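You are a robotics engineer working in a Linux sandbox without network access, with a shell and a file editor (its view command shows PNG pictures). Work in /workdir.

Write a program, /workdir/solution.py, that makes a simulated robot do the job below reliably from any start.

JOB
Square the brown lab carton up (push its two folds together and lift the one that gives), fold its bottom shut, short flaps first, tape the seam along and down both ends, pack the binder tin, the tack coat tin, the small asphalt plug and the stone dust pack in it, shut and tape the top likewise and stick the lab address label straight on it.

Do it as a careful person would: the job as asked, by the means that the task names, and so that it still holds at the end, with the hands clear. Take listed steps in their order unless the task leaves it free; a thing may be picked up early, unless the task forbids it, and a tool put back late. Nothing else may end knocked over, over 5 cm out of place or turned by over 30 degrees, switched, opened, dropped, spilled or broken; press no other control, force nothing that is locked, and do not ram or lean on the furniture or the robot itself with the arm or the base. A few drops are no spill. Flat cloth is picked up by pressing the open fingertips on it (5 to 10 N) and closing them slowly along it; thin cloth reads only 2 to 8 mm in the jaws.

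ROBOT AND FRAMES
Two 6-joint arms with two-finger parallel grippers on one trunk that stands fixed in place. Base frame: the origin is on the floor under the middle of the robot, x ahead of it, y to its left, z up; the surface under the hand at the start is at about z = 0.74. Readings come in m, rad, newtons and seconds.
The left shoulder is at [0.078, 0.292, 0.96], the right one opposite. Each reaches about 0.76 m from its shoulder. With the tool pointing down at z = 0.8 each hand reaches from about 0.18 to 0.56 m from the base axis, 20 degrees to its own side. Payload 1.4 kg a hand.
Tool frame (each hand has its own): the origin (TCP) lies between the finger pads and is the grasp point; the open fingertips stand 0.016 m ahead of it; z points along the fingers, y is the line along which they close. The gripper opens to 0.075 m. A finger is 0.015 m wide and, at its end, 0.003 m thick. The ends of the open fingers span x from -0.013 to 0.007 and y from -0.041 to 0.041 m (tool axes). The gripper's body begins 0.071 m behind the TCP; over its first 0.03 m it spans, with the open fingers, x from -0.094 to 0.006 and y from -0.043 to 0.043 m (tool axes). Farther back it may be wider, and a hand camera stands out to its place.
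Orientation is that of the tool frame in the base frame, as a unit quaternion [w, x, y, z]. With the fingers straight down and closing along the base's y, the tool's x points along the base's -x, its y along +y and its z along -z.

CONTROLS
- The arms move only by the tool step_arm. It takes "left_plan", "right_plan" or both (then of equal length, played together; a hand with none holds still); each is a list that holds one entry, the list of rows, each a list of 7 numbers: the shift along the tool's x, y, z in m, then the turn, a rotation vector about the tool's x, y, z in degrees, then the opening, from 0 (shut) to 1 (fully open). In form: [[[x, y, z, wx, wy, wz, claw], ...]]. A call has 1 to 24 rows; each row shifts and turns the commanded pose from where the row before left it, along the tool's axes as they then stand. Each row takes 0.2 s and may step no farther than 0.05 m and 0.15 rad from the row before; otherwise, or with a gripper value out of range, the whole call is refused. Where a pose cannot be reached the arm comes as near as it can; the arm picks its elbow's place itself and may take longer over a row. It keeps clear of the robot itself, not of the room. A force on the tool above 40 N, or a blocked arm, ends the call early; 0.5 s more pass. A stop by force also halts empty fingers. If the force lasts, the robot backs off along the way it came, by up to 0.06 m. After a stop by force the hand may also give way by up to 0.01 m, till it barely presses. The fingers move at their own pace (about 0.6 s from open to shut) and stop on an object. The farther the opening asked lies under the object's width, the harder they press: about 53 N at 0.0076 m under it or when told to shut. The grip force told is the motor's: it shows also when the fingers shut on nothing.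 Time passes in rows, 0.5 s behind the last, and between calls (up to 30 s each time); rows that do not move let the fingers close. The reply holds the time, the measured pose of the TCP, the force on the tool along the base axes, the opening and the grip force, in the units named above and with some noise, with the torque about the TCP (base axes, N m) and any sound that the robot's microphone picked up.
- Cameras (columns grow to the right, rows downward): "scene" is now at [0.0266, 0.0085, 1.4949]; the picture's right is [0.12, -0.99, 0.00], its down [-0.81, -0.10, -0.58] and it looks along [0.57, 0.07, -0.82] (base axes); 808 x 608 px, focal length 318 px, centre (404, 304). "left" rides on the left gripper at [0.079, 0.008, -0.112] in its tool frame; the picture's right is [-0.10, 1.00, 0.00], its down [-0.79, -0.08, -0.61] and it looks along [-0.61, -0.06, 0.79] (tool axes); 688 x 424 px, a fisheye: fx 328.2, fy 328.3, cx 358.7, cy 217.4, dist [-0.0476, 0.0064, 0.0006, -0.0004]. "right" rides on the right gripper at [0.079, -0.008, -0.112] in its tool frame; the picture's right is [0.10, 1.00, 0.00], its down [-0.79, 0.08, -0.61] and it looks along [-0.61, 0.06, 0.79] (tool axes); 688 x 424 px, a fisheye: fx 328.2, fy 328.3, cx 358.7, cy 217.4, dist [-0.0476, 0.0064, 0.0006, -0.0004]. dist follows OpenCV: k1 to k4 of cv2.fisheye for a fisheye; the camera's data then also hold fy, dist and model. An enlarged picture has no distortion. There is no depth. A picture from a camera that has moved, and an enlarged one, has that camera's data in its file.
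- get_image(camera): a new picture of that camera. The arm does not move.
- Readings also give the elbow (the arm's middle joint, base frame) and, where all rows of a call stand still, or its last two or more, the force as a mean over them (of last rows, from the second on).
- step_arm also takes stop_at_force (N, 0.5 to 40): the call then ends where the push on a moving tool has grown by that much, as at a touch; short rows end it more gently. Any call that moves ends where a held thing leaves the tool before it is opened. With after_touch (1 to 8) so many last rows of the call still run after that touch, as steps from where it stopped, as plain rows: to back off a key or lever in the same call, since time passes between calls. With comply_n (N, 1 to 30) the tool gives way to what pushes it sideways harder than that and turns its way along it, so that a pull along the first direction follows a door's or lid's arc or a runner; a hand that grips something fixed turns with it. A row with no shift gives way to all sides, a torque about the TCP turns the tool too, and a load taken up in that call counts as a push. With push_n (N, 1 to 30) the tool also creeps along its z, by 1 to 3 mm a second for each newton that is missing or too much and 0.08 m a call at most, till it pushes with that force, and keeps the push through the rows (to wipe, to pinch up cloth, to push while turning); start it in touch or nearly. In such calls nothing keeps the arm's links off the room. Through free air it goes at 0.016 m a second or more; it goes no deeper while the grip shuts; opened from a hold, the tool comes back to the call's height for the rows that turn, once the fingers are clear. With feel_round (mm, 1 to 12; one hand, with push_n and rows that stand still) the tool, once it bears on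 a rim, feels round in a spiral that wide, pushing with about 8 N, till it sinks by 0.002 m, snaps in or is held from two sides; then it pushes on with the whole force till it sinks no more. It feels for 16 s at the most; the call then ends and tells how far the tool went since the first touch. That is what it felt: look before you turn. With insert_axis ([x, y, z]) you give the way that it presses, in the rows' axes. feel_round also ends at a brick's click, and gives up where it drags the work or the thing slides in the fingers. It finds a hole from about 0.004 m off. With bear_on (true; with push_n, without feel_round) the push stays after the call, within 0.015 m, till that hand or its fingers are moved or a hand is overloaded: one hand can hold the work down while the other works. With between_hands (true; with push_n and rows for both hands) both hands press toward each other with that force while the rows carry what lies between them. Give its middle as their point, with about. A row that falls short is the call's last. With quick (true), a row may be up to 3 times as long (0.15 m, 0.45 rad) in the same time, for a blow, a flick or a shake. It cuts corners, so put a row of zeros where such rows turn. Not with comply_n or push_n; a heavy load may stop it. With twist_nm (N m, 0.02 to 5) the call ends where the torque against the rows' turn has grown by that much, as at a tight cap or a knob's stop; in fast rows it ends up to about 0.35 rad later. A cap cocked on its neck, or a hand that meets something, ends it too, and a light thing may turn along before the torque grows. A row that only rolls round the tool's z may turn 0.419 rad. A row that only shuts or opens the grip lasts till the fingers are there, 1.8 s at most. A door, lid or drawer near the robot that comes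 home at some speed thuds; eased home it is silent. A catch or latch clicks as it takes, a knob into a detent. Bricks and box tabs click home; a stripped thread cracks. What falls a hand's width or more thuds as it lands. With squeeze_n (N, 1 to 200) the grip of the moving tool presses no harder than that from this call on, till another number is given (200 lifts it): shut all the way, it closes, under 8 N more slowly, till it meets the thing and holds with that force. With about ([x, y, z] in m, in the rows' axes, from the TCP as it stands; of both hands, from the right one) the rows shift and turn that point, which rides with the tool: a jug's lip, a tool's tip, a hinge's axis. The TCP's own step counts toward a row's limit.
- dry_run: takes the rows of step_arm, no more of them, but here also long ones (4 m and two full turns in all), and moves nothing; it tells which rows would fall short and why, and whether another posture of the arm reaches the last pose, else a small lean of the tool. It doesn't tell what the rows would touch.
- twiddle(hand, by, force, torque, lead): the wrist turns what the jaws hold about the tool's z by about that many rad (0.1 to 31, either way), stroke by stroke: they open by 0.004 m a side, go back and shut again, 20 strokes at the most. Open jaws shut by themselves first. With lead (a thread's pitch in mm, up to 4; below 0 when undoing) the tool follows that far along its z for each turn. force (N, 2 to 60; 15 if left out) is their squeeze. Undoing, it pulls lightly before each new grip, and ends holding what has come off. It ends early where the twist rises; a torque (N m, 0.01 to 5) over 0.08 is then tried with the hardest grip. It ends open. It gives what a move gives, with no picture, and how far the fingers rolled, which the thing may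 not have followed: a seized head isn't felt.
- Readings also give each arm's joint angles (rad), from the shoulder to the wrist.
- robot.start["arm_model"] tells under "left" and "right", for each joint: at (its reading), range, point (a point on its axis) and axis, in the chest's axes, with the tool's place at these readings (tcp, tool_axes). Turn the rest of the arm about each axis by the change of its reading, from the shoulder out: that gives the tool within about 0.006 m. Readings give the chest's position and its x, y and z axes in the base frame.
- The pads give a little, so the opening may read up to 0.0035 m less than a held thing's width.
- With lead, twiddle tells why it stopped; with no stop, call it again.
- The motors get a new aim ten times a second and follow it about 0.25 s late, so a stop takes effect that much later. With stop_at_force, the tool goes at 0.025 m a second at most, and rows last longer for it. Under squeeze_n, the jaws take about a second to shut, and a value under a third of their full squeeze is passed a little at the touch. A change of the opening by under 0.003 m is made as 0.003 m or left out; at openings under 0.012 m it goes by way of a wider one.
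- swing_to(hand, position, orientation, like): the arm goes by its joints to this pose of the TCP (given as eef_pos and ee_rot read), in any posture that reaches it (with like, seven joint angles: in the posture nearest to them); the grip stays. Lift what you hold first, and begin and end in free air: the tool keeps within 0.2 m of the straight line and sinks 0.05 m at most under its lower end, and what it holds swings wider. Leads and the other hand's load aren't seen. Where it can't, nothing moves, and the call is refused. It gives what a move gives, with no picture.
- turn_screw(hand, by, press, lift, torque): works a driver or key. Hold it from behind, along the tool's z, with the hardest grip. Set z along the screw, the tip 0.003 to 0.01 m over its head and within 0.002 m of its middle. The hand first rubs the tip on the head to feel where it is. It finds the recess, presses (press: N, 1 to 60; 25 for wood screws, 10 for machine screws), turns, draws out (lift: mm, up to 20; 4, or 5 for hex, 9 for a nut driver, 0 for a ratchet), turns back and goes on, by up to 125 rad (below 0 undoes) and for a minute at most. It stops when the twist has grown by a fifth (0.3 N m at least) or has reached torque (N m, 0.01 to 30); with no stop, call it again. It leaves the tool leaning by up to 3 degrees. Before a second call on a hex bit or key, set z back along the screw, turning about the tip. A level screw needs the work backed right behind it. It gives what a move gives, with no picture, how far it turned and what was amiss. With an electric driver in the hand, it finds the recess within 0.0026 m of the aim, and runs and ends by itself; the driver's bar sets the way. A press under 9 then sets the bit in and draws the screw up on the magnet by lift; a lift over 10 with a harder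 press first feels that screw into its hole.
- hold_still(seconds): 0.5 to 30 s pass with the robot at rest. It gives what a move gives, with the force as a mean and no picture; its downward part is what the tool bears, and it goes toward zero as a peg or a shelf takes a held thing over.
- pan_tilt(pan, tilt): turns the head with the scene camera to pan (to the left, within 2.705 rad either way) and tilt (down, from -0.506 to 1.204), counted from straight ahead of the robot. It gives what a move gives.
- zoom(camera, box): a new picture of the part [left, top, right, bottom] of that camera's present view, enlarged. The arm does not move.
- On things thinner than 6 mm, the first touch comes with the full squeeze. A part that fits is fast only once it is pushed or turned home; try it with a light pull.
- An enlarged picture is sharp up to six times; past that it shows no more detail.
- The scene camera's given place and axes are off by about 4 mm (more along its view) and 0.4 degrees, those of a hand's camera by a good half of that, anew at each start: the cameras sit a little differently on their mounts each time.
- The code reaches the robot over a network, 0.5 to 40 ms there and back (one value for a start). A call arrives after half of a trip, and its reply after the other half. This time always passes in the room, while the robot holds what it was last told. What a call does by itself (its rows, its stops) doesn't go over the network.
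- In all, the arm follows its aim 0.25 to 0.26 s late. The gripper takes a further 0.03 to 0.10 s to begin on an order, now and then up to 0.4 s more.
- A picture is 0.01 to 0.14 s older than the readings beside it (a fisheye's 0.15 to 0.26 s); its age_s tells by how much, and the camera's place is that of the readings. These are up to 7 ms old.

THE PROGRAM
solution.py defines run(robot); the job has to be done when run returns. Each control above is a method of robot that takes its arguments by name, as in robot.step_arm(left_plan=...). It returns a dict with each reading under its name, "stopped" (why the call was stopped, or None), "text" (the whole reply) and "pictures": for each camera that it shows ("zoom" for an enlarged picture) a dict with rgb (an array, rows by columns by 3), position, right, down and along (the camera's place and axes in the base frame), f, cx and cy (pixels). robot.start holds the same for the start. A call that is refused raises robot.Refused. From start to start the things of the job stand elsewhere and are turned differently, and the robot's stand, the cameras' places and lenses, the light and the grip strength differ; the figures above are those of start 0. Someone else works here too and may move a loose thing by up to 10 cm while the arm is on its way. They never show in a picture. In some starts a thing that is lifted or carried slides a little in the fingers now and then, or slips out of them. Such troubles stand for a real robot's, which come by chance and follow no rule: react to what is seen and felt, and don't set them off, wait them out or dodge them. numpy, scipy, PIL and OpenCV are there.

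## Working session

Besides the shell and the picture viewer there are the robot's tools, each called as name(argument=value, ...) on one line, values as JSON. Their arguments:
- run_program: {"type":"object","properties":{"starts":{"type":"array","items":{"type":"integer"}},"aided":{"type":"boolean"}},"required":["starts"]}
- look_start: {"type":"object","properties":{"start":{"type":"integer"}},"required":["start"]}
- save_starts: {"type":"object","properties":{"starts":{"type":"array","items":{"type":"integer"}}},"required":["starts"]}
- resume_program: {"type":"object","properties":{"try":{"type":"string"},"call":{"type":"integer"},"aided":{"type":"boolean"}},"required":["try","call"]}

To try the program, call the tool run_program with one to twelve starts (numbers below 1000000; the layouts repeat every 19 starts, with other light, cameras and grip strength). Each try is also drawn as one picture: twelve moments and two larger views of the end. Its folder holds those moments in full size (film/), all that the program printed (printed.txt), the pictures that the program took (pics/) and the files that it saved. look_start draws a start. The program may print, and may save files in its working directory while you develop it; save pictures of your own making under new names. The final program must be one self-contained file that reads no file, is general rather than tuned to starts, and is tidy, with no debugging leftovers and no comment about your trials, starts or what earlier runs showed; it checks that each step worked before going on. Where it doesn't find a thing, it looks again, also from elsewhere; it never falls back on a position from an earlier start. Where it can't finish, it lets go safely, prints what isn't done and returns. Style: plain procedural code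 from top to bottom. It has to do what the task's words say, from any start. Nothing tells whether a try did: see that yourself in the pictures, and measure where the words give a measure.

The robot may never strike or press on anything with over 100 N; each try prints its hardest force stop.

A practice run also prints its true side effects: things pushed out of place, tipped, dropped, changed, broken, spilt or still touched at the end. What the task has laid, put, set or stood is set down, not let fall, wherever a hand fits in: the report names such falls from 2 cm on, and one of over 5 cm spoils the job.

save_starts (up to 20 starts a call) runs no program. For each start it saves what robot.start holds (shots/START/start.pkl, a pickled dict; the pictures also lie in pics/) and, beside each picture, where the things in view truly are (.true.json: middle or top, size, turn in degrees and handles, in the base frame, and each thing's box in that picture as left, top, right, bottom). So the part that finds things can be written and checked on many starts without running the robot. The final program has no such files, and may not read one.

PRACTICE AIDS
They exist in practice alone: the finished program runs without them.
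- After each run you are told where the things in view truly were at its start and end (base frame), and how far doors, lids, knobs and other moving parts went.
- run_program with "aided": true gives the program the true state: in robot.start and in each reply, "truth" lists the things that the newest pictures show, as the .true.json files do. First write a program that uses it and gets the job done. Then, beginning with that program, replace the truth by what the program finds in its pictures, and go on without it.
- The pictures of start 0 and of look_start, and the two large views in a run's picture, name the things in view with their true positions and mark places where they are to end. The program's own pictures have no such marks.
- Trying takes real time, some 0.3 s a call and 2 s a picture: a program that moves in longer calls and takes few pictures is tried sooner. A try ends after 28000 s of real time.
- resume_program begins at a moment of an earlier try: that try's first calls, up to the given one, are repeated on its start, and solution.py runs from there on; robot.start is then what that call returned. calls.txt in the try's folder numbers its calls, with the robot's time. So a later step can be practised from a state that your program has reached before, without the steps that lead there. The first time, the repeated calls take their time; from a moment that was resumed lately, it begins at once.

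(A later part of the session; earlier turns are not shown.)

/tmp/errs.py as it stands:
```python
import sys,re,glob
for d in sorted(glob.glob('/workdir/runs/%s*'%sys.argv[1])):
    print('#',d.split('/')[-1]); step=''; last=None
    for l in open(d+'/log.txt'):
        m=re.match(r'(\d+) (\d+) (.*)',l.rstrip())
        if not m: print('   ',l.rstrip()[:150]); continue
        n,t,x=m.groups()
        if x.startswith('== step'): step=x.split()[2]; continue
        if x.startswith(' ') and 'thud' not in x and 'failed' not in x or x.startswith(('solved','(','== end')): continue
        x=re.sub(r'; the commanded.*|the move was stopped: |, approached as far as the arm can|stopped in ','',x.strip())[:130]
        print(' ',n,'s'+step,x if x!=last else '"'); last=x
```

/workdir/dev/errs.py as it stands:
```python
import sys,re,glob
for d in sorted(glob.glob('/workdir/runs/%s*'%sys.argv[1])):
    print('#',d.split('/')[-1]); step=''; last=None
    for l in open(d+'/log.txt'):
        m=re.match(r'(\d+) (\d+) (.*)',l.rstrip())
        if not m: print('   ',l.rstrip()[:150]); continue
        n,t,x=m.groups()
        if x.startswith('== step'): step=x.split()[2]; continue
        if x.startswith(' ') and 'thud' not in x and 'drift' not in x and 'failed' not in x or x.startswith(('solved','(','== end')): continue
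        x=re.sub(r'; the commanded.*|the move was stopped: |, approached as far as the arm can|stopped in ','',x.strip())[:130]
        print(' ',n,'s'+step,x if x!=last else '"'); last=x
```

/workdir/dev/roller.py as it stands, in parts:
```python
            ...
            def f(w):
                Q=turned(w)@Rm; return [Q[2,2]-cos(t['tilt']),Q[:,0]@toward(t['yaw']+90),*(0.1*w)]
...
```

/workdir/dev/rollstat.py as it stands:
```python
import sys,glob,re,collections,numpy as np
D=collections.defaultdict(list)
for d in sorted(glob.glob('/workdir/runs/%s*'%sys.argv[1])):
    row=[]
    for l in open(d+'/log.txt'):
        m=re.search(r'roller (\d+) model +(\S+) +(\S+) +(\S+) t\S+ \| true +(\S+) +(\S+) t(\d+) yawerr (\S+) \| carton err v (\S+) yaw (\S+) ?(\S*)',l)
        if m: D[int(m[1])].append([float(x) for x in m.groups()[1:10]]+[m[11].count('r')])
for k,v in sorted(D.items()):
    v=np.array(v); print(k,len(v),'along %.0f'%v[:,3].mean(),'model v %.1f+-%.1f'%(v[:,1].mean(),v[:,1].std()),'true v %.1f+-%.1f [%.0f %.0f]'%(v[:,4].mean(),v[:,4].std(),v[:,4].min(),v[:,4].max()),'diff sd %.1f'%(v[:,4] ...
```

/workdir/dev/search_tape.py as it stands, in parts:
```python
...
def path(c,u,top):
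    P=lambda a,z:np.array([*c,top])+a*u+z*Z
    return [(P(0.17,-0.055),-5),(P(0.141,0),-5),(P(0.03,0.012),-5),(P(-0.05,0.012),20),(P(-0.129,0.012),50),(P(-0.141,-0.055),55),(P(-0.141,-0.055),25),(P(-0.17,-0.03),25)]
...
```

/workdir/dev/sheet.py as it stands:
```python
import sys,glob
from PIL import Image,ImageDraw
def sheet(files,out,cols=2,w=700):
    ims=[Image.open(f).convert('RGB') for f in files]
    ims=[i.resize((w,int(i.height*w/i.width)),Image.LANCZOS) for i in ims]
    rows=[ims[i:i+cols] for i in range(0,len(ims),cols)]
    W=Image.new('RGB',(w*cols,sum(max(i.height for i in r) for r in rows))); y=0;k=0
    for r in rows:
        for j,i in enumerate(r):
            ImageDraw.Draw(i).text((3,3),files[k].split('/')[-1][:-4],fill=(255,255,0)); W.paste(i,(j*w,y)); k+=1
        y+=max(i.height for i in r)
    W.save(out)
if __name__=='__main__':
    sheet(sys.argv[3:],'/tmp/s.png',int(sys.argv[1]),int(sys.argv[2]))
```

run_program(starts=[218,219,222,223,224,225,226,227,230,231,232,236], aided=true)

```text
start 218: the program ran to its end; ended at 1400 s after 826 calls; force stops 0; side effects: none; picture: runs/103_start218/film.png
truly, at the start (base frame, m): brown lab carton middle [0.46, 0.135, 0.742], turned -90.0 degrees; binder tin middle [0.692, 0.063, 0.758], turned -178.0 degrees; brown lab carton inside top [0.415, 0.135, 0.828], turned -90.0 degrees; tack coat tin middle [0.658, -0.103, 0.758], turned 163.0 degrees; small asphalt plug middle [0.718, -0.337, 0.759], turned -10.0 degrees; stone dust pack middle [0.635, 0.306, 0.757], turned -151.0 degrees; lab address label middle [0.455, 0.38, 0.815], turned -90.0 degrees; red tape gun middle [0.466, -0.271, 0.769], turned 10.0 degrees; label feeder middle [0.481, 0.38, 0.777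], turned -90.0 degrees; brown lab carton right bottom flap middle [0.37, -0.075, 0.745], turned to -0.0 degrees (shut 90.0, open 0.0); brown lab carton right wall middle [0.46, -0.075, 0.745], turned to 2.0 degrees (shut 90.0, open 0.0); brown lab carton left bottom flap middle [0.37, 0.175, 0.749], turned to 0.0 degrees (shut 90.0, open 0.0); brown lab carton back bottom flap middle [0.366, -0.035, 0.752], turned to 0.0 degrees (shut 90.0, open 0.0)
truly, at the end (base frame, m): brown lab carton middle [0.48, -0.017, 0.792], turned -90.0 degrees; lab address label middle [0.349, -0.019, 0.845], turned 178.0 degrees; label feeder middle [0.481, 0.38, 0.777], turned -90.0 degrees
truly, parts that move: brown lab carton right bottom flap turns from 90 (shut) to 0 (open) degrees: -0 at the start, -0 to 145.1 on the way, 89.7 at the end; brown lab carton right wall turns from 90 (shut) to 0 (open) degrees: 2 at the start, 2 to 135 on the way, 89.2 at the end; brown lab carton left bottom flap turns from 90 (shut) to 0 (open) degrees: 0 at the start, 0 to 151.5 on the way, 89.8 at the end; brown lab carton back bottom flap turns from 90 (shut) to 0 (open) degrees: 0 at the start, 0 to 90.3 on the way, 90 at the end; brown lab carton front top flap turns from 90 (shut) to 0 (open) degrees: 0 at the start, -1.5 to 90.4 on the way, 90.2 at the end; brown lab carton left top flap turns from 90 (shut) to 0 (open) degrees: 0 at the start, 0 to 153.9 on the way, 93.1 at the end; brown lab carton back top flap turns from 90 (shut) to 0 (open) degrees: 0 at the start, 0 to 90.5 on the way, 90.2 at the end; brown lab carton left wall turns from 90 (shut) to 0 (open) degrees: 2 at the start, 2 to 135 on the way, 89.2 at the end

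start 219: the program ran to its end; ended at 1508 s after 892 calls; force stops 0; side effects: none; picture: runs/103_start219/film.png
truly, at the start (base frame, m): binder tin middle [0.347, 0.547, 0.758], turned -78.0 degrees; brown lab carton inside top [0.283, 0.208, 0.828], turned -90.0 degrees; tack coat tin middle [0.656, -0.29, 0.758], turned 117.0 degrees; small asphalt plug middle [0.56, -0.188, 0.759], turned -101.0 degrees; stone dust pack middle [0.513, 0.344, 0.757], turned -96.0 degrees; lab address label middle [0.294, 0.417, 0.815], turned -88.0 degrees; brown lab carton back bottom flap middle [0.235, 0.038, 0.752], turned to 0.0 degrees (shut 90.0, open 0.0); brown lab carton back wall middle [0.329, 0.039, 0.752], turned to 178.0 degrees (shut 90.0, open 0.0); label feeder middle [0.32, 0.418, 0.777], turned -88.0 degrees; brown lab carton back top flap middle [0.423, 0.039, 0.752], turned to 0.0 degrees (shut 90.0, open 0.0); brown lab carton left wall middle [0.328, 0.249, 0.749], turned to 2.0 degrees (shut 90.0, open 0.0); brown lab carton left bottom flap middle [0.238, 0.248, 0.749], turned to 0.0 degrees (shut 90.0, open 0.0); brown lab carton front bottom flap middle [0.234, 0.208, 0.742], turned to 0.0 degrees (shut 90.0, open 0.0); brown lab carton left top flap middle [0.418, 0.249, 0.749], turned to 0.0 degrees (shut 90.0, open 0.0); red tape gun middle [0.321, -0.225, 0.769], turned 2.0 degrees; brown lab carton front top flap middle [0.422, 0.209, 0.742], turned to 0.0 degrees (shut 90.0, open 0.0)
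truly, at the end (base frame, m): brown lab carton middle [0.477, 0.035, 0.793], turned -91.0 degrees; lab address label middle [0.348, 0.042, 0.845], turned 177.0 degrees; label feeder middle [0.32, 0.418, 0.777], turned -88.0 degrees; red tape gun middle [0.321, -0.222, 0.769], turned 3.0 degrees
truly, parts that move: brown lab carton back bottom flap turns from 90 (shut) to 0 (open) degrees: 0 at the start, -1.5 to 90.3 on the way, 89.9 at the end; brown lab carton back wall turns from 90 (shut) to 0 (open) degrees: 178 at the start, 45 to 178 on the way, 90.2 at the end; brown lab carton back top flap turns from 90 (shut) to 0 (open) degrees: 0 at the start, 0 to 90.5 on the way, 90.2 at the end; brown lab carton left wall turns from 90 (shut) to 0 (open) degrees: 2 at the start, 2 to 135 on the way, 89.8 at the end; brown lab carton left bottom flap turns from 90 (shut) to 0 (open) degrees: 0 at the start, 0 to 150.6 on the way, 89.7 at the end; brown lab carton front bottom flap turns from 90 (shut) to 0 (open) degrees: 0 at the start, -1.5 to 90.3 on the way, 90 at the end; brown lab carton left top flap turns from 90 (shut) to 0 (open) degrees: 0 at the start, 0 to 154.5 on the way, 93.5 at the end; brown lab carton front top flap turns from 90 (shut) to 0 (open) degrees: 0 at the start, -1.3 to 90.4 on the way, 90.2 at the end

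start 222: the program ran to its end; ended at 1358 s after 804 calls; force stops 0; side effects: none; picture: runs/103_start222/film.png
truly, at the start (base frame, m): brown lab carton middle [0.3, 0.156, 0.742], turned -78.0 degrees; binder tin middle [0.473, 0.306, 0.758], turned -99.0 degrees; brown lab carton inside top [0.257, 0.147, 0.828], turned -78.0 degrees; tack coat tin middle [0.552, -0.271, 0.758], turned -71.0 degrees; small asphalt plug middle [0.519, 0.143, 0.759], turned -48.0 degrees; stone dust pack middle [0.46, 0.507, 0.757], turned 3.0 degrees; lab address label middle [0.289, 0.402, 0.815], turned -126.0 degrees; brown lab carton back bottom flap middle [0.245, -0.03, 0.752], turned to 0.0 degrees (shut 90.0, open 0.0); brown lab carton back wall middle [0.336, -0.01, 0.752], turned to 178.0 degrees (shut 90.0, open 0.0); brown lab carton front bottom flap middle [0.209, 0.136, 0.742], turned to 0.0 degrees (shut 90.0, open 0.0); brown lab carton back top flap middle [0.428, 0.01, 0.752], turned to 0.0 degrees (shut 90.0, open 0.0); label feeder middle [0.31, 0.387, 0.777], turned -126.0 degrees; brown lab carton left bottom flap middle [0.204, 0.176, 0.749], turned to 0.0 degrees (shut 90.0, open 0.0); brown lab carton left wall middle [0.292, 0.195, 0.749], turned to 2.0 degrees (shut 90.0, open 0.0); brown lab carton front top flap middle [0.392, 0.176, 0.742], turned to 0.0 degrees (shut 90.0, open 0.0); brown lab carton left top flap middle [0.38, 0.214, 0.749], turned to 0.0 degrees (shut 90.0, open 0.0)
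truly, at the end (base frame, m): brown lab carton middle [0.478, -0.004, 0.793], turned -91.0 degrees; brown lab carton inside top [0.391, -0.002, 0.748], turned -91.0 degrees; lab address label middle [0.35, 0.003, 0.845], turned 178.0 degrees; label feeder middle [0.31, 0.387, 0.777], turned -126.0 degrees; red tape gun middle [0.312, -0.268, 0.769], turned 14.0 degrees
truly, parts that move: brown lab carton back bottom flap turns from 90 (shut) to 0 (open) degrees: 0 at the start, 0 to 90.3 on the way, 89.9 at the end; brown lab carton back wall turns from 90 (shut) to 0 (open) degrees: 178 at the start, 45 to 178 on the way, 91.2 at the end; brown lab carton front bottom flap turns from 90 (shut) to 0 (open) degrees: 0 at the start, 0 to 90.4 on the way, 90 at the end; brown lab carton back top flap turns from 90 (shut) to 0 (open) degrees: 0 at the start, -1 to 90.4 on the way, 90.2 at the end; brown lab carton left bottom flap turns from 90 (shut) to 0 (open) degrees: 0 at the start, 0 to 153.3 on the way, 89.7 at the end; brown lab carton left wall turns from 90 (shut) to 0 (open) degrees: 2 at the start, 2 to 135 on the way, 88.8 at the end; brown lab carton front top flap turns from 90 (shut) to 0 (open) degrees: 0 at the start, -1.1 to 90.5 on the way, 90.2 at the end; brown lab carton left top flap turns from 90 (shut) to 0 (open) degrees: 0 at the start, 0 to 156 on the way, 94.4 at the end

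start 223: the program ran to its end; ended at 1369 s after 794 calls; force stops 0; side effects: none; picture: runs/103_start223/film.png
truly, at the start (base frame, m): binder tin middle [0.556, -0.017, 0.758], turned -48.0 degrees; brown lab carton inside top [0.274, -0.002, 0.828], turned -90.0 degrees; tack coat tin middle [0.63, -0.575, 0.758], turned 38.0 degrees; small asphalt plug middle [0.633, -0.367, 0.759], turned -10.0 degrees; stone dust pack middle [0.588, 0.238, 0.757], turned 1.0 degrees; lab address label middle [0.357, 0.256, 0.815], turned -98.0 degrees; brown lab carton back wall middle [0.317, -0.172, 0.752], turned to 178.0 degrees (shut 90.0, open 0.0); brown lab carton back top flap middle [0.411, -0.173, 0.752], turned to 0.0 degrees (shut 90.0, open 0.0); brown lab carton left wall middle [0.319, 0.038, 0.749], turned to 2.0 degrees (shut 90.0, open 0.0); brown lab carton left top flap middle [0.409, 0.037, 0.749], turned to 0.0 degrees (shut 90.0, open 0.0); brown lab carton left bottom flap middle [0.229, 0.038, 0.749], turned to 0.0 degrees (shut 90.0, open 0.0); brown lab carton back bottom flap middle [0.224, -0.172, 0.752], turned to 0.0 degrees (shut 90.0, open 0.0); label feeder middle [0.382, 0.252, 0.777], turned -98.0 degrees; brown lab carton front top flap middle [0.413, -0.003, 0.742], turned to 0.0 degrees (shut 90.0, open 0.0); brown lab carton front bottom flap middle [0.225, -0.002, 0.742], turned to 0.0 degrees (shut 90.0, open 0.0); red tape gun middle [0.361, -0.389, 0.769], turned 8.0 degrees
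truly, at the end (base frame, m): brown lab carton middle [0.48, -0.021, 0.792], turned -92.0 degrees; lab address label middle [0.35, -0.01, 0.845], turned 178.0 degrees; red tape gun middle [0.362, -0.391, 0.769], turned 9.0 degrees; label feeder middle [0.382, 0.252, 0.777], turned -98.0 degrees
truly, parts that move: brown lab carton back wall turns from 90 (shut) to 0 (open) degrees: 178 at the start, 45 to 178 on the way, 91.8 at the end; brown lab carton back top flap turns from 90 (shut) to 0 (open) degrees: 0 at the start, 0 to 90.3 on the way, 90.1 at the end; brown lab carton left wall turns from 90 (shut) to 0 (open) degrees: 2 at the start, 2 to 135 on the way, 88.2 at the end; brown lab carton left top flap turns from 90 (shut) to 0 (open) degrees: 0 at the start, 0 to 152.9 on the way, 92.3 at the end; brown lab carton left bottom flap turns from 90 (shut) to 0 (open) degrees: 0 at the start, 0 to 153 on the way, 89.7 at the end; brown lab carton back bottom flap turns from 90 (shut) to 0 (open) degrees: 0 at the start, 0 to 90.3 on the way, 89.9 at the end; brown lab carton front top flap turns from 90 (shut) to 0 (open) degrees: 0 at the start, 0 to 90.4 on the way, 90.2 at the end; brown lab carton front bottom flap turns from 90 (shut) to 0 (open) degrees: 0 at the start, 0 to 90.3 on the way, 90 at the end

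start 224: the program ran to its end; ended at 1498 s after 866 calls; force stops 0; side effects: none; picture: runs/103_start224/film.png
truly, at the start (base frame, m): binder tin middle [0.568, 0.136, 0.758], turned -117.0 degrees; brown lab carton inside top [0.327, 0.138, 0.828], turned -97.0 degrees; tack coat tin middle [0.683, -0.219, 0.758], turned -133.0 degrees; small asphalt plug middle [0.639, -0.422, 0.759], turned 140.0 degrees; stone dust pack middle [0.604, 0.483, 0.757], turned 136.0 degrees; lab address label middle [0.438, 0.444, 0.815], turned -106.0 degrees; brown lab carton back bottom flap middle [0.258, -0.025, 0.752], turned to 0.0 degrees (shut 90.0, open 0.0); brown lab carton back wall middle [0.351, -0.036, 0.752], turned to 178.0 degrees (shut 90.0, open 0.0); brown lab carton back top flap middle [0.444, -0.047, 0.752], turned to 0.0 degrees (shut 90.0, open 0.0); brown lab carton left bottom flap middle [0.286, 0.183, 0.749], turned to 0.0 degrees (shut 90.0, open 0.0); brown lab carton left wall middle [0.376, 0.173, 0.749], turned to 2.0 degrees (shut 90.0, open 0.0); brown lab carton front bottom flap middle [0.278, 0.144, 0.742], turned to 0.0 degrees (shut 90.0, open 0.0); red tape gun middle [0.37, -0.275, 0.769], turned 10.0 degrees; brown lab carton left top flap middle [0.465, 0.162, 0.749], turned to 0.0 degrees (shut 90.0, open 0.0); brown lab carton front top flap middle [0.464, 0.122, 0.742], turned to 0.0 degrees (shut 90.0, open 0.0); label feeder middle [0.463, 0.437, 0.777], turned -106.0 degrees
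truly, at the end (base frame, m): brown lab carton middle [0.475, -0.02, 0.792], turned -91.0 degrees; lab address label middle [0.348, -0.017, 0.845], turned 178.0 degrees; label feeder middle [0.463, 0.437, 0.777], turned -106.0 degrees; red tape gun middle [0.366, -0.277, 0.769], turned 10.0 degrees
truly, parts that move: brown lab carton back bottom flap turns from 90 (shut) to 0 (open) degrees: 0 at the start, 0 to 90.3 on the way, 90 at the end; brown lab carton back wall turns from 90 (shut) to 0 (open) degrees: 178 at the start, 45 to 178 on the way, 91.3 at the end; brown lab carton back top flap turns from 90 (shut) to 0 (open) degrees: 0 at the start, 0 to 90.5 on the way, 90.2 at the end; brown lab carton left bottom flap turns from 90 (shut) to 0 (open) degrees: 0 at the start, 0 to 152.2 on the way, 89.7 at the end; brown lab carton left wall turns from 90 (shut) to 0 (open) degrees: 2 at the start, 2 to 135 on the way, 88.7 at the end; brown lab carton front bottom flap turns from 90 (shut) to 0 (open) degrees: 0 at the start, 0 to 90.4 on the way, 90 at the end; brown lab carton left top flap turns from 90 (shut) to 0 (open) degrees: 0 at the start, 0 to 157.9 on the way, 95.2 at the end; brown lab carton front top flap turns from 90 (shut) to 0 (open) degrees: 0 at the start, -4.9 to 90.5 on the way, 90.3 at the end

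start 225: the program ran to its end; ended at 1323 s after 771 calls; force stops 0; side effects: none; picture: runs/103_start225/film.png
truly, at the start (base frame, m): binder tin middle [0.312, 0.409, 0.758], turned 113.0 degrees; brown lab carton inside top [0.365, 0.135, 0.828], turned -90.0 degrees; tack coat tin middle [0.579, -0.419, 0.758], turned -116.0 degrees; small asphalt plug middle [0.667, -0.263, 0.759], turned -162.0 degrees; stone dust pack middle [0.609, 0.333, 0.757], turned -176.0 degrees; lab address label middle [0.405, 0.38, 0.815], turned -90.0 degrees; brown lab carton back bottom flap middle [0.316, -0.035, 0.752], turned to 0.0 degrees (shut 90.0, open 0.0); brown lab carton back wall middle [0.41, -0.035, 0.752], turned to 178.0 degrees (shut 90.0, open 0.0); brown lab carton left bottom flap middle [0.32, 0.175, 0.749], turned to 0.0 degrees (shut 90.0, open 0.0); label feeder middle [0.431, 0.38, 0.777], turned -90.0 degrees; brown lab carton front bottom flap middle [0.316, 0.135, 0.742], turned to 0.0 degrees (shut 90.0, open 0.0); brown lab carton left wall middle [0.41, 0.175, 0.749], turned to 2.0 degrees (shut 90.0, open 0.0); brown lab carton back top flap middle [0.504, -0.035, 0.752], turned to 0.0 degrees (shut 90.0, open 0.0); brown lab carton left top flap middle [0.5, 0.175, 0.749], turned to 0.0 degrees (shut 90.0, open 0.0); red tape gun middle [0.416, -0.271, 0.769], turned 10.0 degrees; brown lab carton front top flap middle [0.504, 0.135, 0.742], turned to 0.0 degrees (shut 90.0, open 0.0)
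truly, at the end (base frame, m): brown lab carton middle [0.479, -0.023, 0.793], turned -91.0 degrees; lab address label middle [0.353, -0.022, 0.845], turned 178.0 degrees; label feeder middle [0.431, 0.38, 0.777], turned -90.0 degrees; red tape gun middle [0.415, -0.272, 0.769], turned 10.0 degrees
truly, parts that move: brown lab carton back bottom flap turns from 90 (shut) to 0 (open) degrees: 0 at the start, 0 to 90.3 on the way, 89.9 at the end; brown lab carton back wall turns from 90 (shut) to 0 (open) degrees: 178 at the start, 45 to 178 on the way, 91.2 at the end; brown lab carton left bottom flap turns from 90 (shut) to 0 (open) degrees: 0 at the start, 0 to 154.7 on the way, 89.8 at the end; brown lab carton front bottom flap turns from 90 (shut) to 0 (open) degrees: 0 at the start, 0 to 90.4 on the way, 90 at the end; brown lab carton left wall turns from 90 (shut) to 0 (open) degrees: 2 at the start, 2 to 135 on the way, 88.8 at the end; brown lab carton back top flap turns from 90 (shut) to 0 (open) degrees: 0 at the start, -2.5 to 90.4 on the way, 90.2 at the end; brown lab carton left top flap turns from 90 (shut) to 0 (open) degrees: 0 at the start, 0 to 158.6 on the way, 96 at the end; brown lab carton front top flap turns from 90 (shut) to 0 (open) degrees: 0 at the start, -0.5 to 90.5 on the way, 90.3 at the end

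start 226: the program ran to its end; ended at 1356 s after 784 calls; force stops 0; side effects: none; picture: runs/103_start226/film.png
truly, at the start (base frame, m): brown lab carton middle [0.32, 0.037, 0.742], turned -88.0 degrees; binder tin middle [0.544, 0.196, 0.758], turned -95.0 degrees; brown lab carton inside top [0.275, 0.035, 0.828], turned -88.0 degrees; tack coat tin middle [0.454, -0.572, 0.758], turned 105.0 degrees; small asphalt plug middle [0.574, 0.062, 0.759], turned 178.0 degrees; stone dust pack middle [0.644, 0.351, 0.757], turned 139.0 degrees; lab address label middle [0.388, 0.285, 0.815], turned -55.0 degrees; brown lab carton back bottom flap middle [0.233, -0.136, 0.752], turned to 0.0 degrees (shut 90.0, open 0.0); brown lab carton back wall middle [0.327, -0.133, 0.752], turned to 178.0 degrees (shut 90.0, open 0.0); brown lab carton front bottom flap middle [0.226, 0.033, 0.742], turned to 0.0 degrees (shut 90.0, open 0.0); brown lab carton left bottom flap middle [0.228, 0.074, 0.749], turned to 0.0 degrees (shut 90.0, open 0.0); brown lab carton back top flap middle [0.421, -0.129, 0.752], turned to 0.0 degrees (shut 90.0, open 0.0); brown lab carton left wall middle [0.318, 0.077, 0.749], turned to 2.0 degrees (shut 90.0, open 0.0); brown lab carton front top flap middle [0.414, 0.041, 0.742], turned to 0.0 degrees (shut 90.0, open 0.0); brown lab carton left top flap middle [0.408, 0.081, 0.749], turned to 0.0 degrees (shut 90.0, open 0.0); label feeder middle [0.409, 0.3, 0.777], turned -55.0 degrees
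truly, at the end (base frame, m): brown lab carton middle [0.453, -0.056, 0.792], turned -88.0 degrees; brown lab carton inside top [0.366, -0.058, 0.748], turned -88.0 degrees; lab address label middle [0.323, -0.059, 0.845], turned -180.0 degrees; red tape gun middle [0.355, -0.33, 0.769], turned 12.0 degrees; label feeder middle [0.409, 0.3, 0.777], turned -55.0 degrees; brown lab carton right wall middle [0.369, -0.185, 0.792], turned to 89.8 degrees (shut 90.0, open 0.0)
truly, parts that move: brown lab carton back bottom flap turns from 90 (shut) to 0 (open) degrees: 0 at the start, 0 to 90.3 on the way, 90 at the end; brown lab carton back wall turns from 90 (shut) to 0 (open) degrees: 178 at the start, 45 to 178 on the way, 90.2 at the end; brown lab carton front bottom flap turns from 90 (shut) to 0 (open) degrees: 0 at the start, 0 to 90.3 on the way, 90 at the end; brown lab carton left bottom flap turns from 90 (shut) to 0 (open) degrees: 0 at the start, 0 to 152.2 on the way, 89.7 at the end; brown lab carton back top flap turns from 90 (shut) to 0 (open) degrees: 0 at the start, 0 to 90.4 on the way, 90.2 at the end; brown lab carton left wall turns from 90 (shut) to 0 (open) degrees: 2 at the start, 2 to 135 on the way, 89.8 at the end; brown lab carton front top flap turns from 90 (shut) to 0 (open) degrees: 0 at the start, -3.8 to 90.4 on the way, 90.2 at the end; brown lab carton left top flap turns from 90 (shut) to 0 (open) degrees: 0 at the start, 0 to 153.3 on the way, 92.5 at the end

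start 227: the program ran to its end; ended at 1402 s after 827 calls; force stops 0; side effects: none; picture: runs/103_start227/film.png
truly, at the start (base frame, m): brown lab carton middle [0.31, 0.035, 0.742], turned -90.0 degrees; binder tin middle [0.567, 0.276, 0.758], turned -70.0 degrees; brown lab carton inside top [0.265, 0.035, 0.828], turned -90.0 degrees; tack coat tin middle [0.532, -0.224, 0.758], turned 24.0 degrees; small asphalt plug middle [0.568, -0.425, 0.759], turned 172.0 degrees; stone dust pack middle [0.447, 0.361, 0.757], turned 159.0 degrees; lab address label middle [0.305, 0.28, 0.815], turned -90.0 degrees; label feeder middle [0.331, 0.28, 0.777], turned -90.0 degrees; brown lab carton back wall middle [0.31, -0.135, 0.752], turned to 178.0 degrees (shut 90.0, open 0.0); brown lab carton back top flap middle [0.404, -0.135, 0.752], turned to 0.0 degrees (shut 90.0, open 0.0); brown lab carton back bottom flap middle [0.216, -0.135, 0.752], turned to 0.0 degrees (shut 90.0, open 0.0); brown lab carton left wall middle [0.31, 0.075, 0.749], turned to 2.0 degrees (shut 90.0, open 0.0); brown lab carton left top flap middle [0.4, 0.075, 0.749], turned to 0.0 degrees (shut 90.0, open 0.0); brown lab carton front top flap middle [0.404, 0.035, 0.742], turned to 0.0 degrees (shut 90.0, open 0.0); brown lab carton front bottom flap middle [0.216, 0.035, 0.742], turned to 0.0 degrees (shut 90.0, open 0.0); brown lab carton left bottom flap middle [0.22, 0.075, 0.749], turned to 0.0 degrees (shut 90.0, open 0.0)
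truly, at the end (base frame, m): brown lab carton middle [0.493, -0.042, 0.792], turned -90.0 degrees; lab address label middle [0.368, -0.04, 0.846], turned 179.0 degrees; red tape gun middle [0.313, -0.371, 0.769], turned 11.0 degrees; label feeder middle [0.331, 0.28, 0.777], turned -90.0 degrees
truly, parts that move: brown lab carton back wall turns from 90 (shut) to 0 (open) degrees: 178 at the start, 45 to 178 on the way, 89.9 at the end; brown lab carton back top flap turns from 90 (shut) to 0 (open) degrees: 0 at the start, -0.1 to 90.6 on the way, 90.3 at the end; brown lab carton back bottom flap turns from 90 (shut) to 0 (open) degrees: 0 at the start, 0 to 90.3 on the way, 89.9 at the end; brown lab carton left wall turns from 90 (shut) to 0 (open) degrees: 2 at the start, 2 to 135 on the way, 90.1 at the end; brown lab carton left top flap turns from 90 (shut) to 0 (open) degrees: 0 at the start, 0 to 156.7 on the way, 94.8 at the end; brown lab carton front top flap turns from 90 (shut) to 0 (open) degrees: 0 at the start, -0.8 to 90.5 on the way, 90.3 at the end; brown lab carton front bottom flap turns from 90 (shut) to 0 (open) degrees: 0 at the start, -1 to 90.3 on the way, 90 at the end; brown lab carton left bottom flap turns from 90 (shut) to 0 (open) degrees: 0 at the start, 0 to 150.8 on the way, 89.7 at the end

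start 230: the program ran to its end; ended at 1374 s after 807 calls; force stops 0; side effects: none; picture: runs/103_start230/film.png
truly, at the start (base frame, m): binder tin middle [0.487, 0.138, 0.758], turned 17.0 degrees; brown lab carton inside top [0.265, 0.185, 0.828], turned -90.0 degrees; tack coat tin middle [0.569, -0.209, 0.758], turned -170.0 degrees; small asphalt plug middle [0.502, 0.033, 0.759], turned -97.0 degrees; stone dust pack middle [0.525, 0.234, 0.757], turned -141.0 degrees; lab address label middle [0.305, 0.43, 0.815], turned -90.0 degrees; label feeder middle [0.331, 0.43, 0.777], turned -90.0 degrees; brown lab carton left top flap middle [0.4, 0.225, 0.749], turned to 0.0 degrees (shut 90.0, open 0.0); brown lab carton left wall middle [0.31, 0.225, 0.749], turned to 2.0 degrees (shut 90.0, open 0.0); brown lab carton front top flap middle [0.404, 0.185, 0.742], turned to 0.0 degrees (shut 90.0, open 0.0); brown lab carton left bottom flap middle [0.22, 0.225, 0.749], turned to 0.0 degrees (shut 90.0, open 0.0); red tape gun middle [0.316, -0.221, 0.769], turned 10.0 degrees; brown lab carton front bottom flap middle [0.216, 0.185, 0.742], turned to 0.0 degrees (shut 90.0, open 0.0); brown lab carton back wall middle [0.31, 0.015, 0.752], turned to 178.0 degrees (shut 90.0, open 0.0); brown lab carton back top flap middle [0.404, 0.015, 0.752], turned to 0.0 degrees (shut 90.0, open 0.0); brown lab carton back bottom flap middle [0.216, 0.015, 0.752], turned to 0.0 degrees (shut 90.0, open 0.0)
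truly, at the end (base frame, m): brown lab carton middle [0.477, 0.04, 0.793], turned -90.0 degrees; lab address label middle [0.349, 0.044, 0.845], turned 179.0 degrees; label feeder middle [0.331, 0.43, 0.777], turned -90.0 degrees; red tape gun middle [0.337, -0.215, 0.769], turned 10.0 degrees
truly, parts that move: brown lab carton left top flap turns from 90 (shut) to 0 (open) degrees: 0 at the start, 0 to 156 on the way, 94.3 at the end; brown lab carton left wall turns from 90 (shut) to 0 (open) degrees: 2 at the start, 2 to 135 on the way, 89.4 at the end; brown lab carton front top flap turns from 90 (shut) to 0 (open) degrees: 0 at the start, -3.6 to 90.5 on the way, 90.2 at the end; brown lab carton left bottom flap turns from 90 (shut) to 0 (open) degrees: 0 at the start, 0 to 153.8 on the way, 89.7 at the end; brown lab carton front bottom flap turns from 90 (shut) to 0 (open) degrees: 0 at the start, 0 to 90.3 on the way, 90 at the end; brown lab carton back wall turns from 90 (shut) to 0 (open) degrees: 178 at the start, 45 to 178 on the way, 90.6 at the end; brown lab carton back top flap turns from 90 (shut) to 0 (open) degrees: 0 at the start, 0 to 90.6 on the way, 90.2 at the end; brown lab carton back bottom flap turns from 90 (shut) to 0 (open) degrees: 0 at the start, 0 to 90.3 on the way, 89.9 at the end

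start 231: the program ran to its end; ended at 1315 s after 770 calls; force stops 0; side effects: none; picture: runs/103_start231/film.png
truly, at the start (base frame, m): brown lab carton middle [0.315, 0.061, 0.742], turned -87.0 degrees; binder tin middle [0.54, 0.124, 0.758], turned 32.0 degrees; brown lab carton inside top [0.27, 0.059, 0.828], turned -87.0 degrees; tack coat tin middle [0.613, -0.465, 0.758], turned 55.0 degrees; small asphalt plug middle [0.649, -0.342, 0.759], turned 49.0 degrees; stone dust pack middle [0.528, 0.357, 0.757], turned -125.0 degrees; lab address label middle [0.306, 0.287, 0.815], turned -82.0 degrees; label feeder middle [0.331, 0.291, 0.777], turned -82.0 degrees; brown lab carton left wall middle [0.313, 0.101, 0.749], turned to 2.0 degrees (shut 90.0, open 0.0); brown lab carton left top flap middle [0.403, 0.106, 0.749], turned to 0.0 degrees (shut 90.0, open 0.0); brown lab carton front top flap middle [0.409, 0.066, 0.742], turned to 0.0 degrees (shut 90.0, open 0.0); brown lab carton left bottom flap middle [0.223, 0.097, 0.749], turned to 0.0 degrees (shut 90.0, open 0.0); red tape gun middle [0.322, -0.344, 0.769], turned 6.0 degrees; brown lab carton front bottom flap middle [0.221, 0.056, 0.742], turned to 0.0 degrees (shut 90.0, open 0.0); brown lab carton back wall middle [0.324, -0.108, 0.752], turned to 178.0 degrees (shut 90.0, open 0.0); brown lab carton back top flap middle [0.417, -0.104, 0.752], turned to 0.0 degrees (shut 90.0, open 0.0)
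truly, at the end (base frame, m): brown lab carton middle [0.496, -0.04, 0.792], turned -90.0 degrees; lab address label middle [0.367, -0.029, 0.845], turned 179.0 degrees; red tape gun middle [0.321, -0.344, 0.769], turned 6.0 degrees; label feeder middle [0.331, 0.291, 0.777], turned -82.0 degrees
truly, parts that move: brown lab carton left wall turns from 90 (shut) to 0 (open) degrees: 2 at the start, 2 to 135 on the way, 89.9 at the end; brown lab carton left top flap turns from 90 (shut) to 0 (open) degrees: 0 at the start, 0 to 155.6 on the way, 94.1 at the end; brown lab carton front top flap turns from 90 (shut) to 0 (open) degrees: 0 at the start, -5.4 to 90.5 on the way, 90.3 at the end; brown lab carton left bottom flap turns from 90 (shut) to 0 (open) degrees: 0 at the start, 0 to 151.7 on the way, 89.8 at the end; brown lab carton front bottom flap turns from 90 (shut) to 0 (open) degrees: 0 at the start, 0 to 90.3 on the way, 90 at the end; brown lab carton back wall turns from 90 (shut) to 0 (open) degrees: 178 at the start, 45 to 178 on the way, 90.1 at the end; brown lab carton back top flap turns from 90 (shut) to 0 (open) degrees: 0 at the start, -1.8 to 90.5 on the way, 90.2 at the end; brown lab carton right top flap turns from 90 (shut) to 0 (open) degrees: -0 at the start, -0 to 143.5 on the way, 90 at the end

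start 232: the program ran to its end; ended at 1362 s after 812 calls; force stops 0; side effects: none; picture: runs/103_start232/film.png
truly, at the start (base frame, m): binder tin middle [0.669, 0.335, 0.758], turned -121.0 degrees; brown lab carton inside top [0.365, 0.085, 0.828], turned -90.0 degrees; tack coat tin middle [0.685, -0.439, 0.758], turned 27.0 degrees; small asphalt plug middle [0.619, 0.047, 0.759], turned 9.0 degrees; stone dust pack middle [0.559, 0.416, 0.757], turned -168.0 degrees; lab address label middle [0.405, 0.33, 0.815], turned -90.0 degrees; brown lab carton back bottom flap middle [0.316, -0.085, 0.752], turned to 0.0 degrees (shut 90.0, open 0.0); brown lab carton left bottom flap middle [0.32, 0.125, 0.749], turned to 0.0 degrees (shut 90.0, open 0.0); label feeder middle [0.431, 0.33, 0.777], turned -90.0 degrees; brown lab carton left wall middle [0.41, 0.125, 0.749], turned to 2.0 degrees (shut 90.0, open 0.0); brown lab carton back wall middle [0.41, -0.085, 0.752], turned to 178.0 degrees (shut 90.0, open 0.0); brown lab carton front bottom flap middle [0.316, 0.085, 0.742], turned to 0.0 degrees (shut 90.0, open 0.0); brown lab carton left top flap middle [0.5, 0.125, 0.749], turned to 0.0 degrees (shut 90.0, open 0.0); brown lab carton back top flap middle [0.504, -0.085, 0.752], turned to 0.0 degrees (shut 90.0, open 0.0); brown lab carton front top flap middle [0.504, 0.085, 0.742], turned to 0.0 degrees (shut 90.0, open 0.0); red tape gun middle [0.416, -0.321, 0.769], turned 10.0 degrees
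truly, at the end (base frame, m): brown lab carton middle [0.481, -0.06, 0.792], turned -90.0 degrees; lab address label middle [0.347, -0.066, 0.845], turned 179.0 degrees; label feeder middle [0.431, 0.33, 0.777], turned -90.0 degrees; red tape gun middle [0.414, -0.324, 0.769], turned 12.0 degrees
truly, parts that move: brown lab carton back bottom flap turns from 90 (shut) to 0 (open) degrees: 0 at the start, 0 to 90.3 on the way, 89.9 at the end; brown lab carton left bottom flap turns from 90 (shut) to 0 (open) degrees: 0 at the start, 0 to 148.7 on the way, 89.7 at the end; brown lab carton left wall turns from 90 (shut) to 0 (open) degrees: 2 at the start, 2 to 135 on the way, 89.9 at the end; brown lab carton back wall turns from 90 (shut) to 0 (open) degrees: 178 at the start, 45 to 178 on the way, 90.1 at the end; brown lab carton front bottom flap turns from 90 (shut) to 0 (open) degrees: 0 at the start, 0 to 90.3 on the way, 90 at the end; brown lab carton left top flap turns from 90 (shut) to 0 (open) degrees: 0 at the start, 0 to 152.1 on the way, 91.9 at the end; brown lab carton back top flap turns from 90 (shut) to 0 (open) degrees: 0 at the start, -1 to 90.4 on the way, 90.1 at the end; brown lab carton front top flap turns from 90 (shut) to 0 (open) degrees: 0 at the start, -0.5 to 90.4 on the way, 90.2 at the end

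start 236: the program ran to its end; ended at 1375 s after 817 calls; force stops 0; side effects: none; picture: runs/103_start236/film.png
truly, at the start (base frame, m): brown lab carton middle [0.309, 0.019, 0.742], turned -68.0 degrees; binder tin middle [0.521, 0.065, 0.758], turned 112.0 degrees; brown lab carton inside top [0.268, 0.002, 0.828], turned -68.0 degrees; tack coat tin middle [0.735, -0.369, 0.758], turned -139.0 degrees; small asphalt plug middle [0.556, -0.046, 0.759], turned 47.0 degrees; stone dust pack middle [0.498, 0.401, 0.757], turned -98.0 degrees; lab address label middle [0.254, 0.316, 0.815], turned -107.0 degrees; brown lab carton back wall middle [0.373, -0.138, 0.752], turned to 178.0 degrees (shut 90.0, open 0.0); label feeder middle [0.279, 0.309, 0.777], turned -107.0 degrees; brown lab carton back bottom flap middle [0.286, -0.174, 0.752], turned to 0.0 degrees (shut 90.0, open 0.0); brown lab carton left top flap middle [0.377, 0.09, 0.749], turned to 0.0 degrees (shut 90.0, open 0.0); brown lab carton back top flap middle [0.46, -0.103, 0.752], turned to 0.0 degrees (shut 90.0, open 0.0); brown lab carton front bottom flap middle [0.222, -0.016, 0.742], turned to 0.0 degrees (shut 90.0, open 0.0); brown lab carton left wall middle [0.294, 0.056, 0.749], turned to 2.0 degrees (shut 90.0, open 0.0); brown lab carton front top flap middle [0.396, 0.054, 0.742], turned to 0.0 degrees (shut 90.0, open 0.0); brown lab carton left bottom flap middle [0.211, 0.023, 0.749], turned to 0.0 degrees (shut 90.0, open 0.0)
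truly, at the end (base frame, m): brown lab carton middle [0.478, -0.042, 0.792], turned -89.0 degrees; brown lab carton inside top [0.391, -0.043, 0.748], turned -89.0 degrees; lab address label middle [0.351, -0.039, 0.845], turned 178.0 degrees; label feeder middle [0.279, 0.309, 0.777], turned -107.0 degrees; red tape gun middle [0.417, -0.354, 0.769], turned 2.0 degrees
truly, parts that move: brown lab carton back wall turns from 90 (shut) to 0 (open) degrees: 178 at the start, 45 to 178 on the way, 89.4 at the end; brown lab carton back bottom flap turns from 90 (shut) to 0 (open) degrees: 0 at the start, 0 to 90.4 on the way, 89.9 at the end; brown lab carton left top flap turns from 90 (shut) to 0 (open) degrees: 0 at the start, 0 to 154.8 on the way, 93.5 at the end; brown lab carton back top flap turns from 90 (shut) to 0 (open) degrees: 0 at the start, 0 to 90.5 on the way, 90.1 at the end; brown lab carton front bottom flap turns from 90 (shut) to 0 (open) degrees: 0 at the start, 0 to 90.4 on the way, 90 at the end; brown lab carton left wall turns from 90 (shut) to 0 (open) degrees: 2 at the start, 2 to 135 on the way, 90.6 at the end; brown lab carton front top flap turns from 90 (shut) to 0 (open) degrees: 0 at the start, -2.3 to 90.3 on the way, 90.2 at the end; brown lab carton left bottom flap turns from 90 (shut) to 0 (open) degrees: 0 at the start, 0 to 153.6 on the way, 89.7 at the end
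```

```bash
cd /workdir; python3 dev/errs.py 103 | cut -c1-200 | head -60; grep -h "label gauge" runs/103_*/log.txt | sed 's/np.float64//g' | cut -c1-160; python3 dev/rollstat.py 103 | tail -12 | cut -c1-200; cat runs/103_*/printed.txt
```

```text
# 103_start218
  584 s17 pack: row 4 (right hand): the held thing left the tool
  584 s17 withdraw: the small asphalt plug slipped out of the fingers
# 103_start219
  439 s15 pack: the stone dust pack is no longer where it was
  698 s19 tape_seam: row 16 (left hand): the arm was blocked (hand on something outside)
# 103_start222
  127 s6 keep_in_reach: the tack coat tin was not gripped
# 103_start223
  124 s5 keep_in_reach: the binder tin was not gripped
# 103_start224
  294 s12 tape_seam: row 20 (right hand): the arm was blocked
  353 s14 pack: the binder tin was not gripped
  643 s19 tape_seam: row 17 (right hand): the arm was blocked
  682 s19 "
  765 s19 tape_seam: row 20 (right hand): the arm was blocked
# 103_start225
  417 s15 pack: the stone dust pack was not gripped
# 103_start226
  370 s14 pack: row 3 (left hand): the held thing left the tool
  370 s14 withdraw: the binder tin slipped out of the fingers
  600 s19 tape_seam: the gun is no longer where it was
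  610 s19 "
# 103_start227
  504 s16 pack: row 6 (right hand): the held thing left the tool
  504 s16 withdraw: the tack coat tin slipped out of the fingers
# 103_start230
  127 s6 keep_in_reach: the tack coat tin was not gripped
# 103_start231
# 103_start232
  89 s3 stage_gun: row 7 (right hand): the held thing left the tool
  89 s3 withdraw: the gun slipped out of the fingers
  381 s14 pack: a hand is held up
# 103_start236
772 1303   label gauge [1, 0] fit [ 1.45  -0.004  0.103 12.27 ] share 0.98 vis 0.80 (array([ 0.34, -0.17,  0.93]), 180.0, 56)
841 1411   label gauge [1, 0] fit [ 1.55  -0.002  0.095 11.91 ] share 0.99 vis 0.74 (array([ 0.346, -0.171,  0.935]), -179.0, 55)
749 1260   label gauge [1, 0] fit [ 1.55   0.005  0.093 12.42 ] share 0.99 vis 0.76 (array([ 0.339, -0.165,  0.935]), 180.0, 55)
742 1272   label gauge [1, 0] fit [ 1.6    0.001  0.088 12.33 ] share 0.99 vis 0.70 (array([ 0.34 , -0.162,  0.936]), 179.0, 55)
812 1402   label gauge [1, 0] fit [ 2.35  -0.001  0.1   14.46 ] share 0.98 vis 0.77 (array([ 0.342, -0.169,  0.929]), -180.0, 55)
719 1229   label gauge [1, 0] fit [ 1.1    0.     0.095 11.91 ] share 0.98 vis 0.76 (array([ 0.344, -0.168,  0.927]), 179.0, 55)
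726 1252   label gauge [-1, -15] fit [-14.25    0.001   0.099  12.   ] share 0.98 vis 0.36 (array([ 0.338, -0.174,  0.934]), -179.0, 55)
771 1302   label gauge [1, 0] fit [ 1.85   0.006  0.094 11.82 ] share 0.99 vis 0.77 (array([ 0.335, -0.174,  0.932]), -179.0, 55)
754 1276   label gauge [1, 0] fit [ 2.35   0.004  0.092 12.09 ] share 0.99 vis 0.75 (array([ 0.338, -0.167,  0.929]), -179.0, 56)
717 1220   label gauge [1, 0] fit [ 0.75   0.     0.089 12.36 ] share 0.99 vis 0.70 (array([ 0.338, -0.165,  0.938]), -180.0, 56)
760 1267   label gauge [1, 0] fit [ 2.1   -0.008  0.11  11.91 ] share 0.99 vis 0.85 (array([ 0.348, -0.181,  0.93 ]), -180.0, 55)
761 1278   label gauge [1, 15] fit [ 0.5    0.008  0.101 12.57 ] share 0.98 vis 0.85 (array([ 0.322, -0.174,  0.935]), 169.0, 56)
1916 25 along 109 model v 3.3+-2.6 true v 1.6+-3.7 [-5 12] diff sd 2.6 tilt 89.2 yawerr -1.1 carton v 2.6+-1.1 rips 0.0 0.6
1917 25 along 23 model v 1.4+-2.1 true v 0.2+-3.4 [-5 9] diff sd 2.1 tilt 89.5 yawerr -1.3 carton v 2.6+-1.1 rips 2.0 2.4
1922 25 along -53 model v 1.9+-2.0 true v -1.2+-3.5 [-8 9] diff sd 2.3 tilt 90.5 yawerr -0.5 carton v 3.2+-0.8 rips 2.0 2.6
1923 25 along -105 model v 1.6+-1.2 true v -2.3+-2.9 [-8 4] diff sd 2.5 tilt 91.0 yawerr -1.8 carton v 3.2+-0.8 rips 1.0 1.8
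1924 25 along -156 model v 1.1+-1.6 true v -1.8+-3.5 [-7 7] diff sd 2.8 tilt 91.6 yawerr -1.9 carton v 3.3+-0.9 rips 0.0 0.6
1925 25 along -158 model v 0.0+-1.7 true v -3.6+-3.8 [-9 8] diff sd 3.0 tilt 91.1 yawerr -2.1 carton v 3.3+-0.9 rips 0.0 0.0
1929 24 along -160 model v 3.0+-1.6 true v 2.5+-4.2 [-4 13] diff sd 3.5 tilt 91.1 yawerr -0.8 carton v 3.3+-0.9 rips 0.0 0.0
1930 24 along -140 model v 0.0+-1.9 true v 1.3+-3.7 [-4 12] diff sd 3.3 tilt 91.2 yawerr -1.4 carton v 3.4+-0.8 rips 1.0 1.0
1932 24 along -140 model v -1.5+-1.4 true v 0.2+-3.3 [-5 9] diff sd 2.8 tilt 91.2 yawerr 0.1 carton v 4.0+-1.3 rips 1.0 1.5
1933 24 along -173 model v -0.6+-1.8 true v 0.8+-3.9 [-4 12] diff sd 3.4 tilt 91.3 yawerr -0.9 carton v 4.2+-1.4 rips 0.0 0.0
1936 24 along -185 model v 0.1+-1.1 true v 1.8+-3.7 [-6 9] diff sd 3.6 tilt 91.5 yawerr -0.2 carton v 6.6+-3.6 rips 0.0 0.0
1937 22 along 89 model v 6.2+-1.3 true v 11.3+-4.5 [3 20] diff sd 4.8 tilt 93.1 yawerr -0.5 carton v 6.5+-3.4 rips 0.0 0.0
```

```bash
cd /workdir && python3 - <<'EOF'
import glob,sys
sys.path.insert(0,'dev')
from sheet import sheet
from PIL import Image
fs=[]
for d in sorted(glob.glob('runs/103_start*')):
    z=sorted(glob.glob(d+'/pics/*_zoom.png'),key=lambda f:int(f.split('/')[-1].split('_')[0]))
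    s=sorted(glob.glob(d+'/pics/*_scene.png'),key=lambda f:int(f.split('/')[-1].split('_')[0]))[-1]
    im=Image.open(s).crop((200,170,620,450)); f='/tmp/e%s.png'%d[-3:]; im.save(f); fs.append(f)
sheet(fs,'/tmp/s.png',4,420)
EOF
```

```text
(no output)
```

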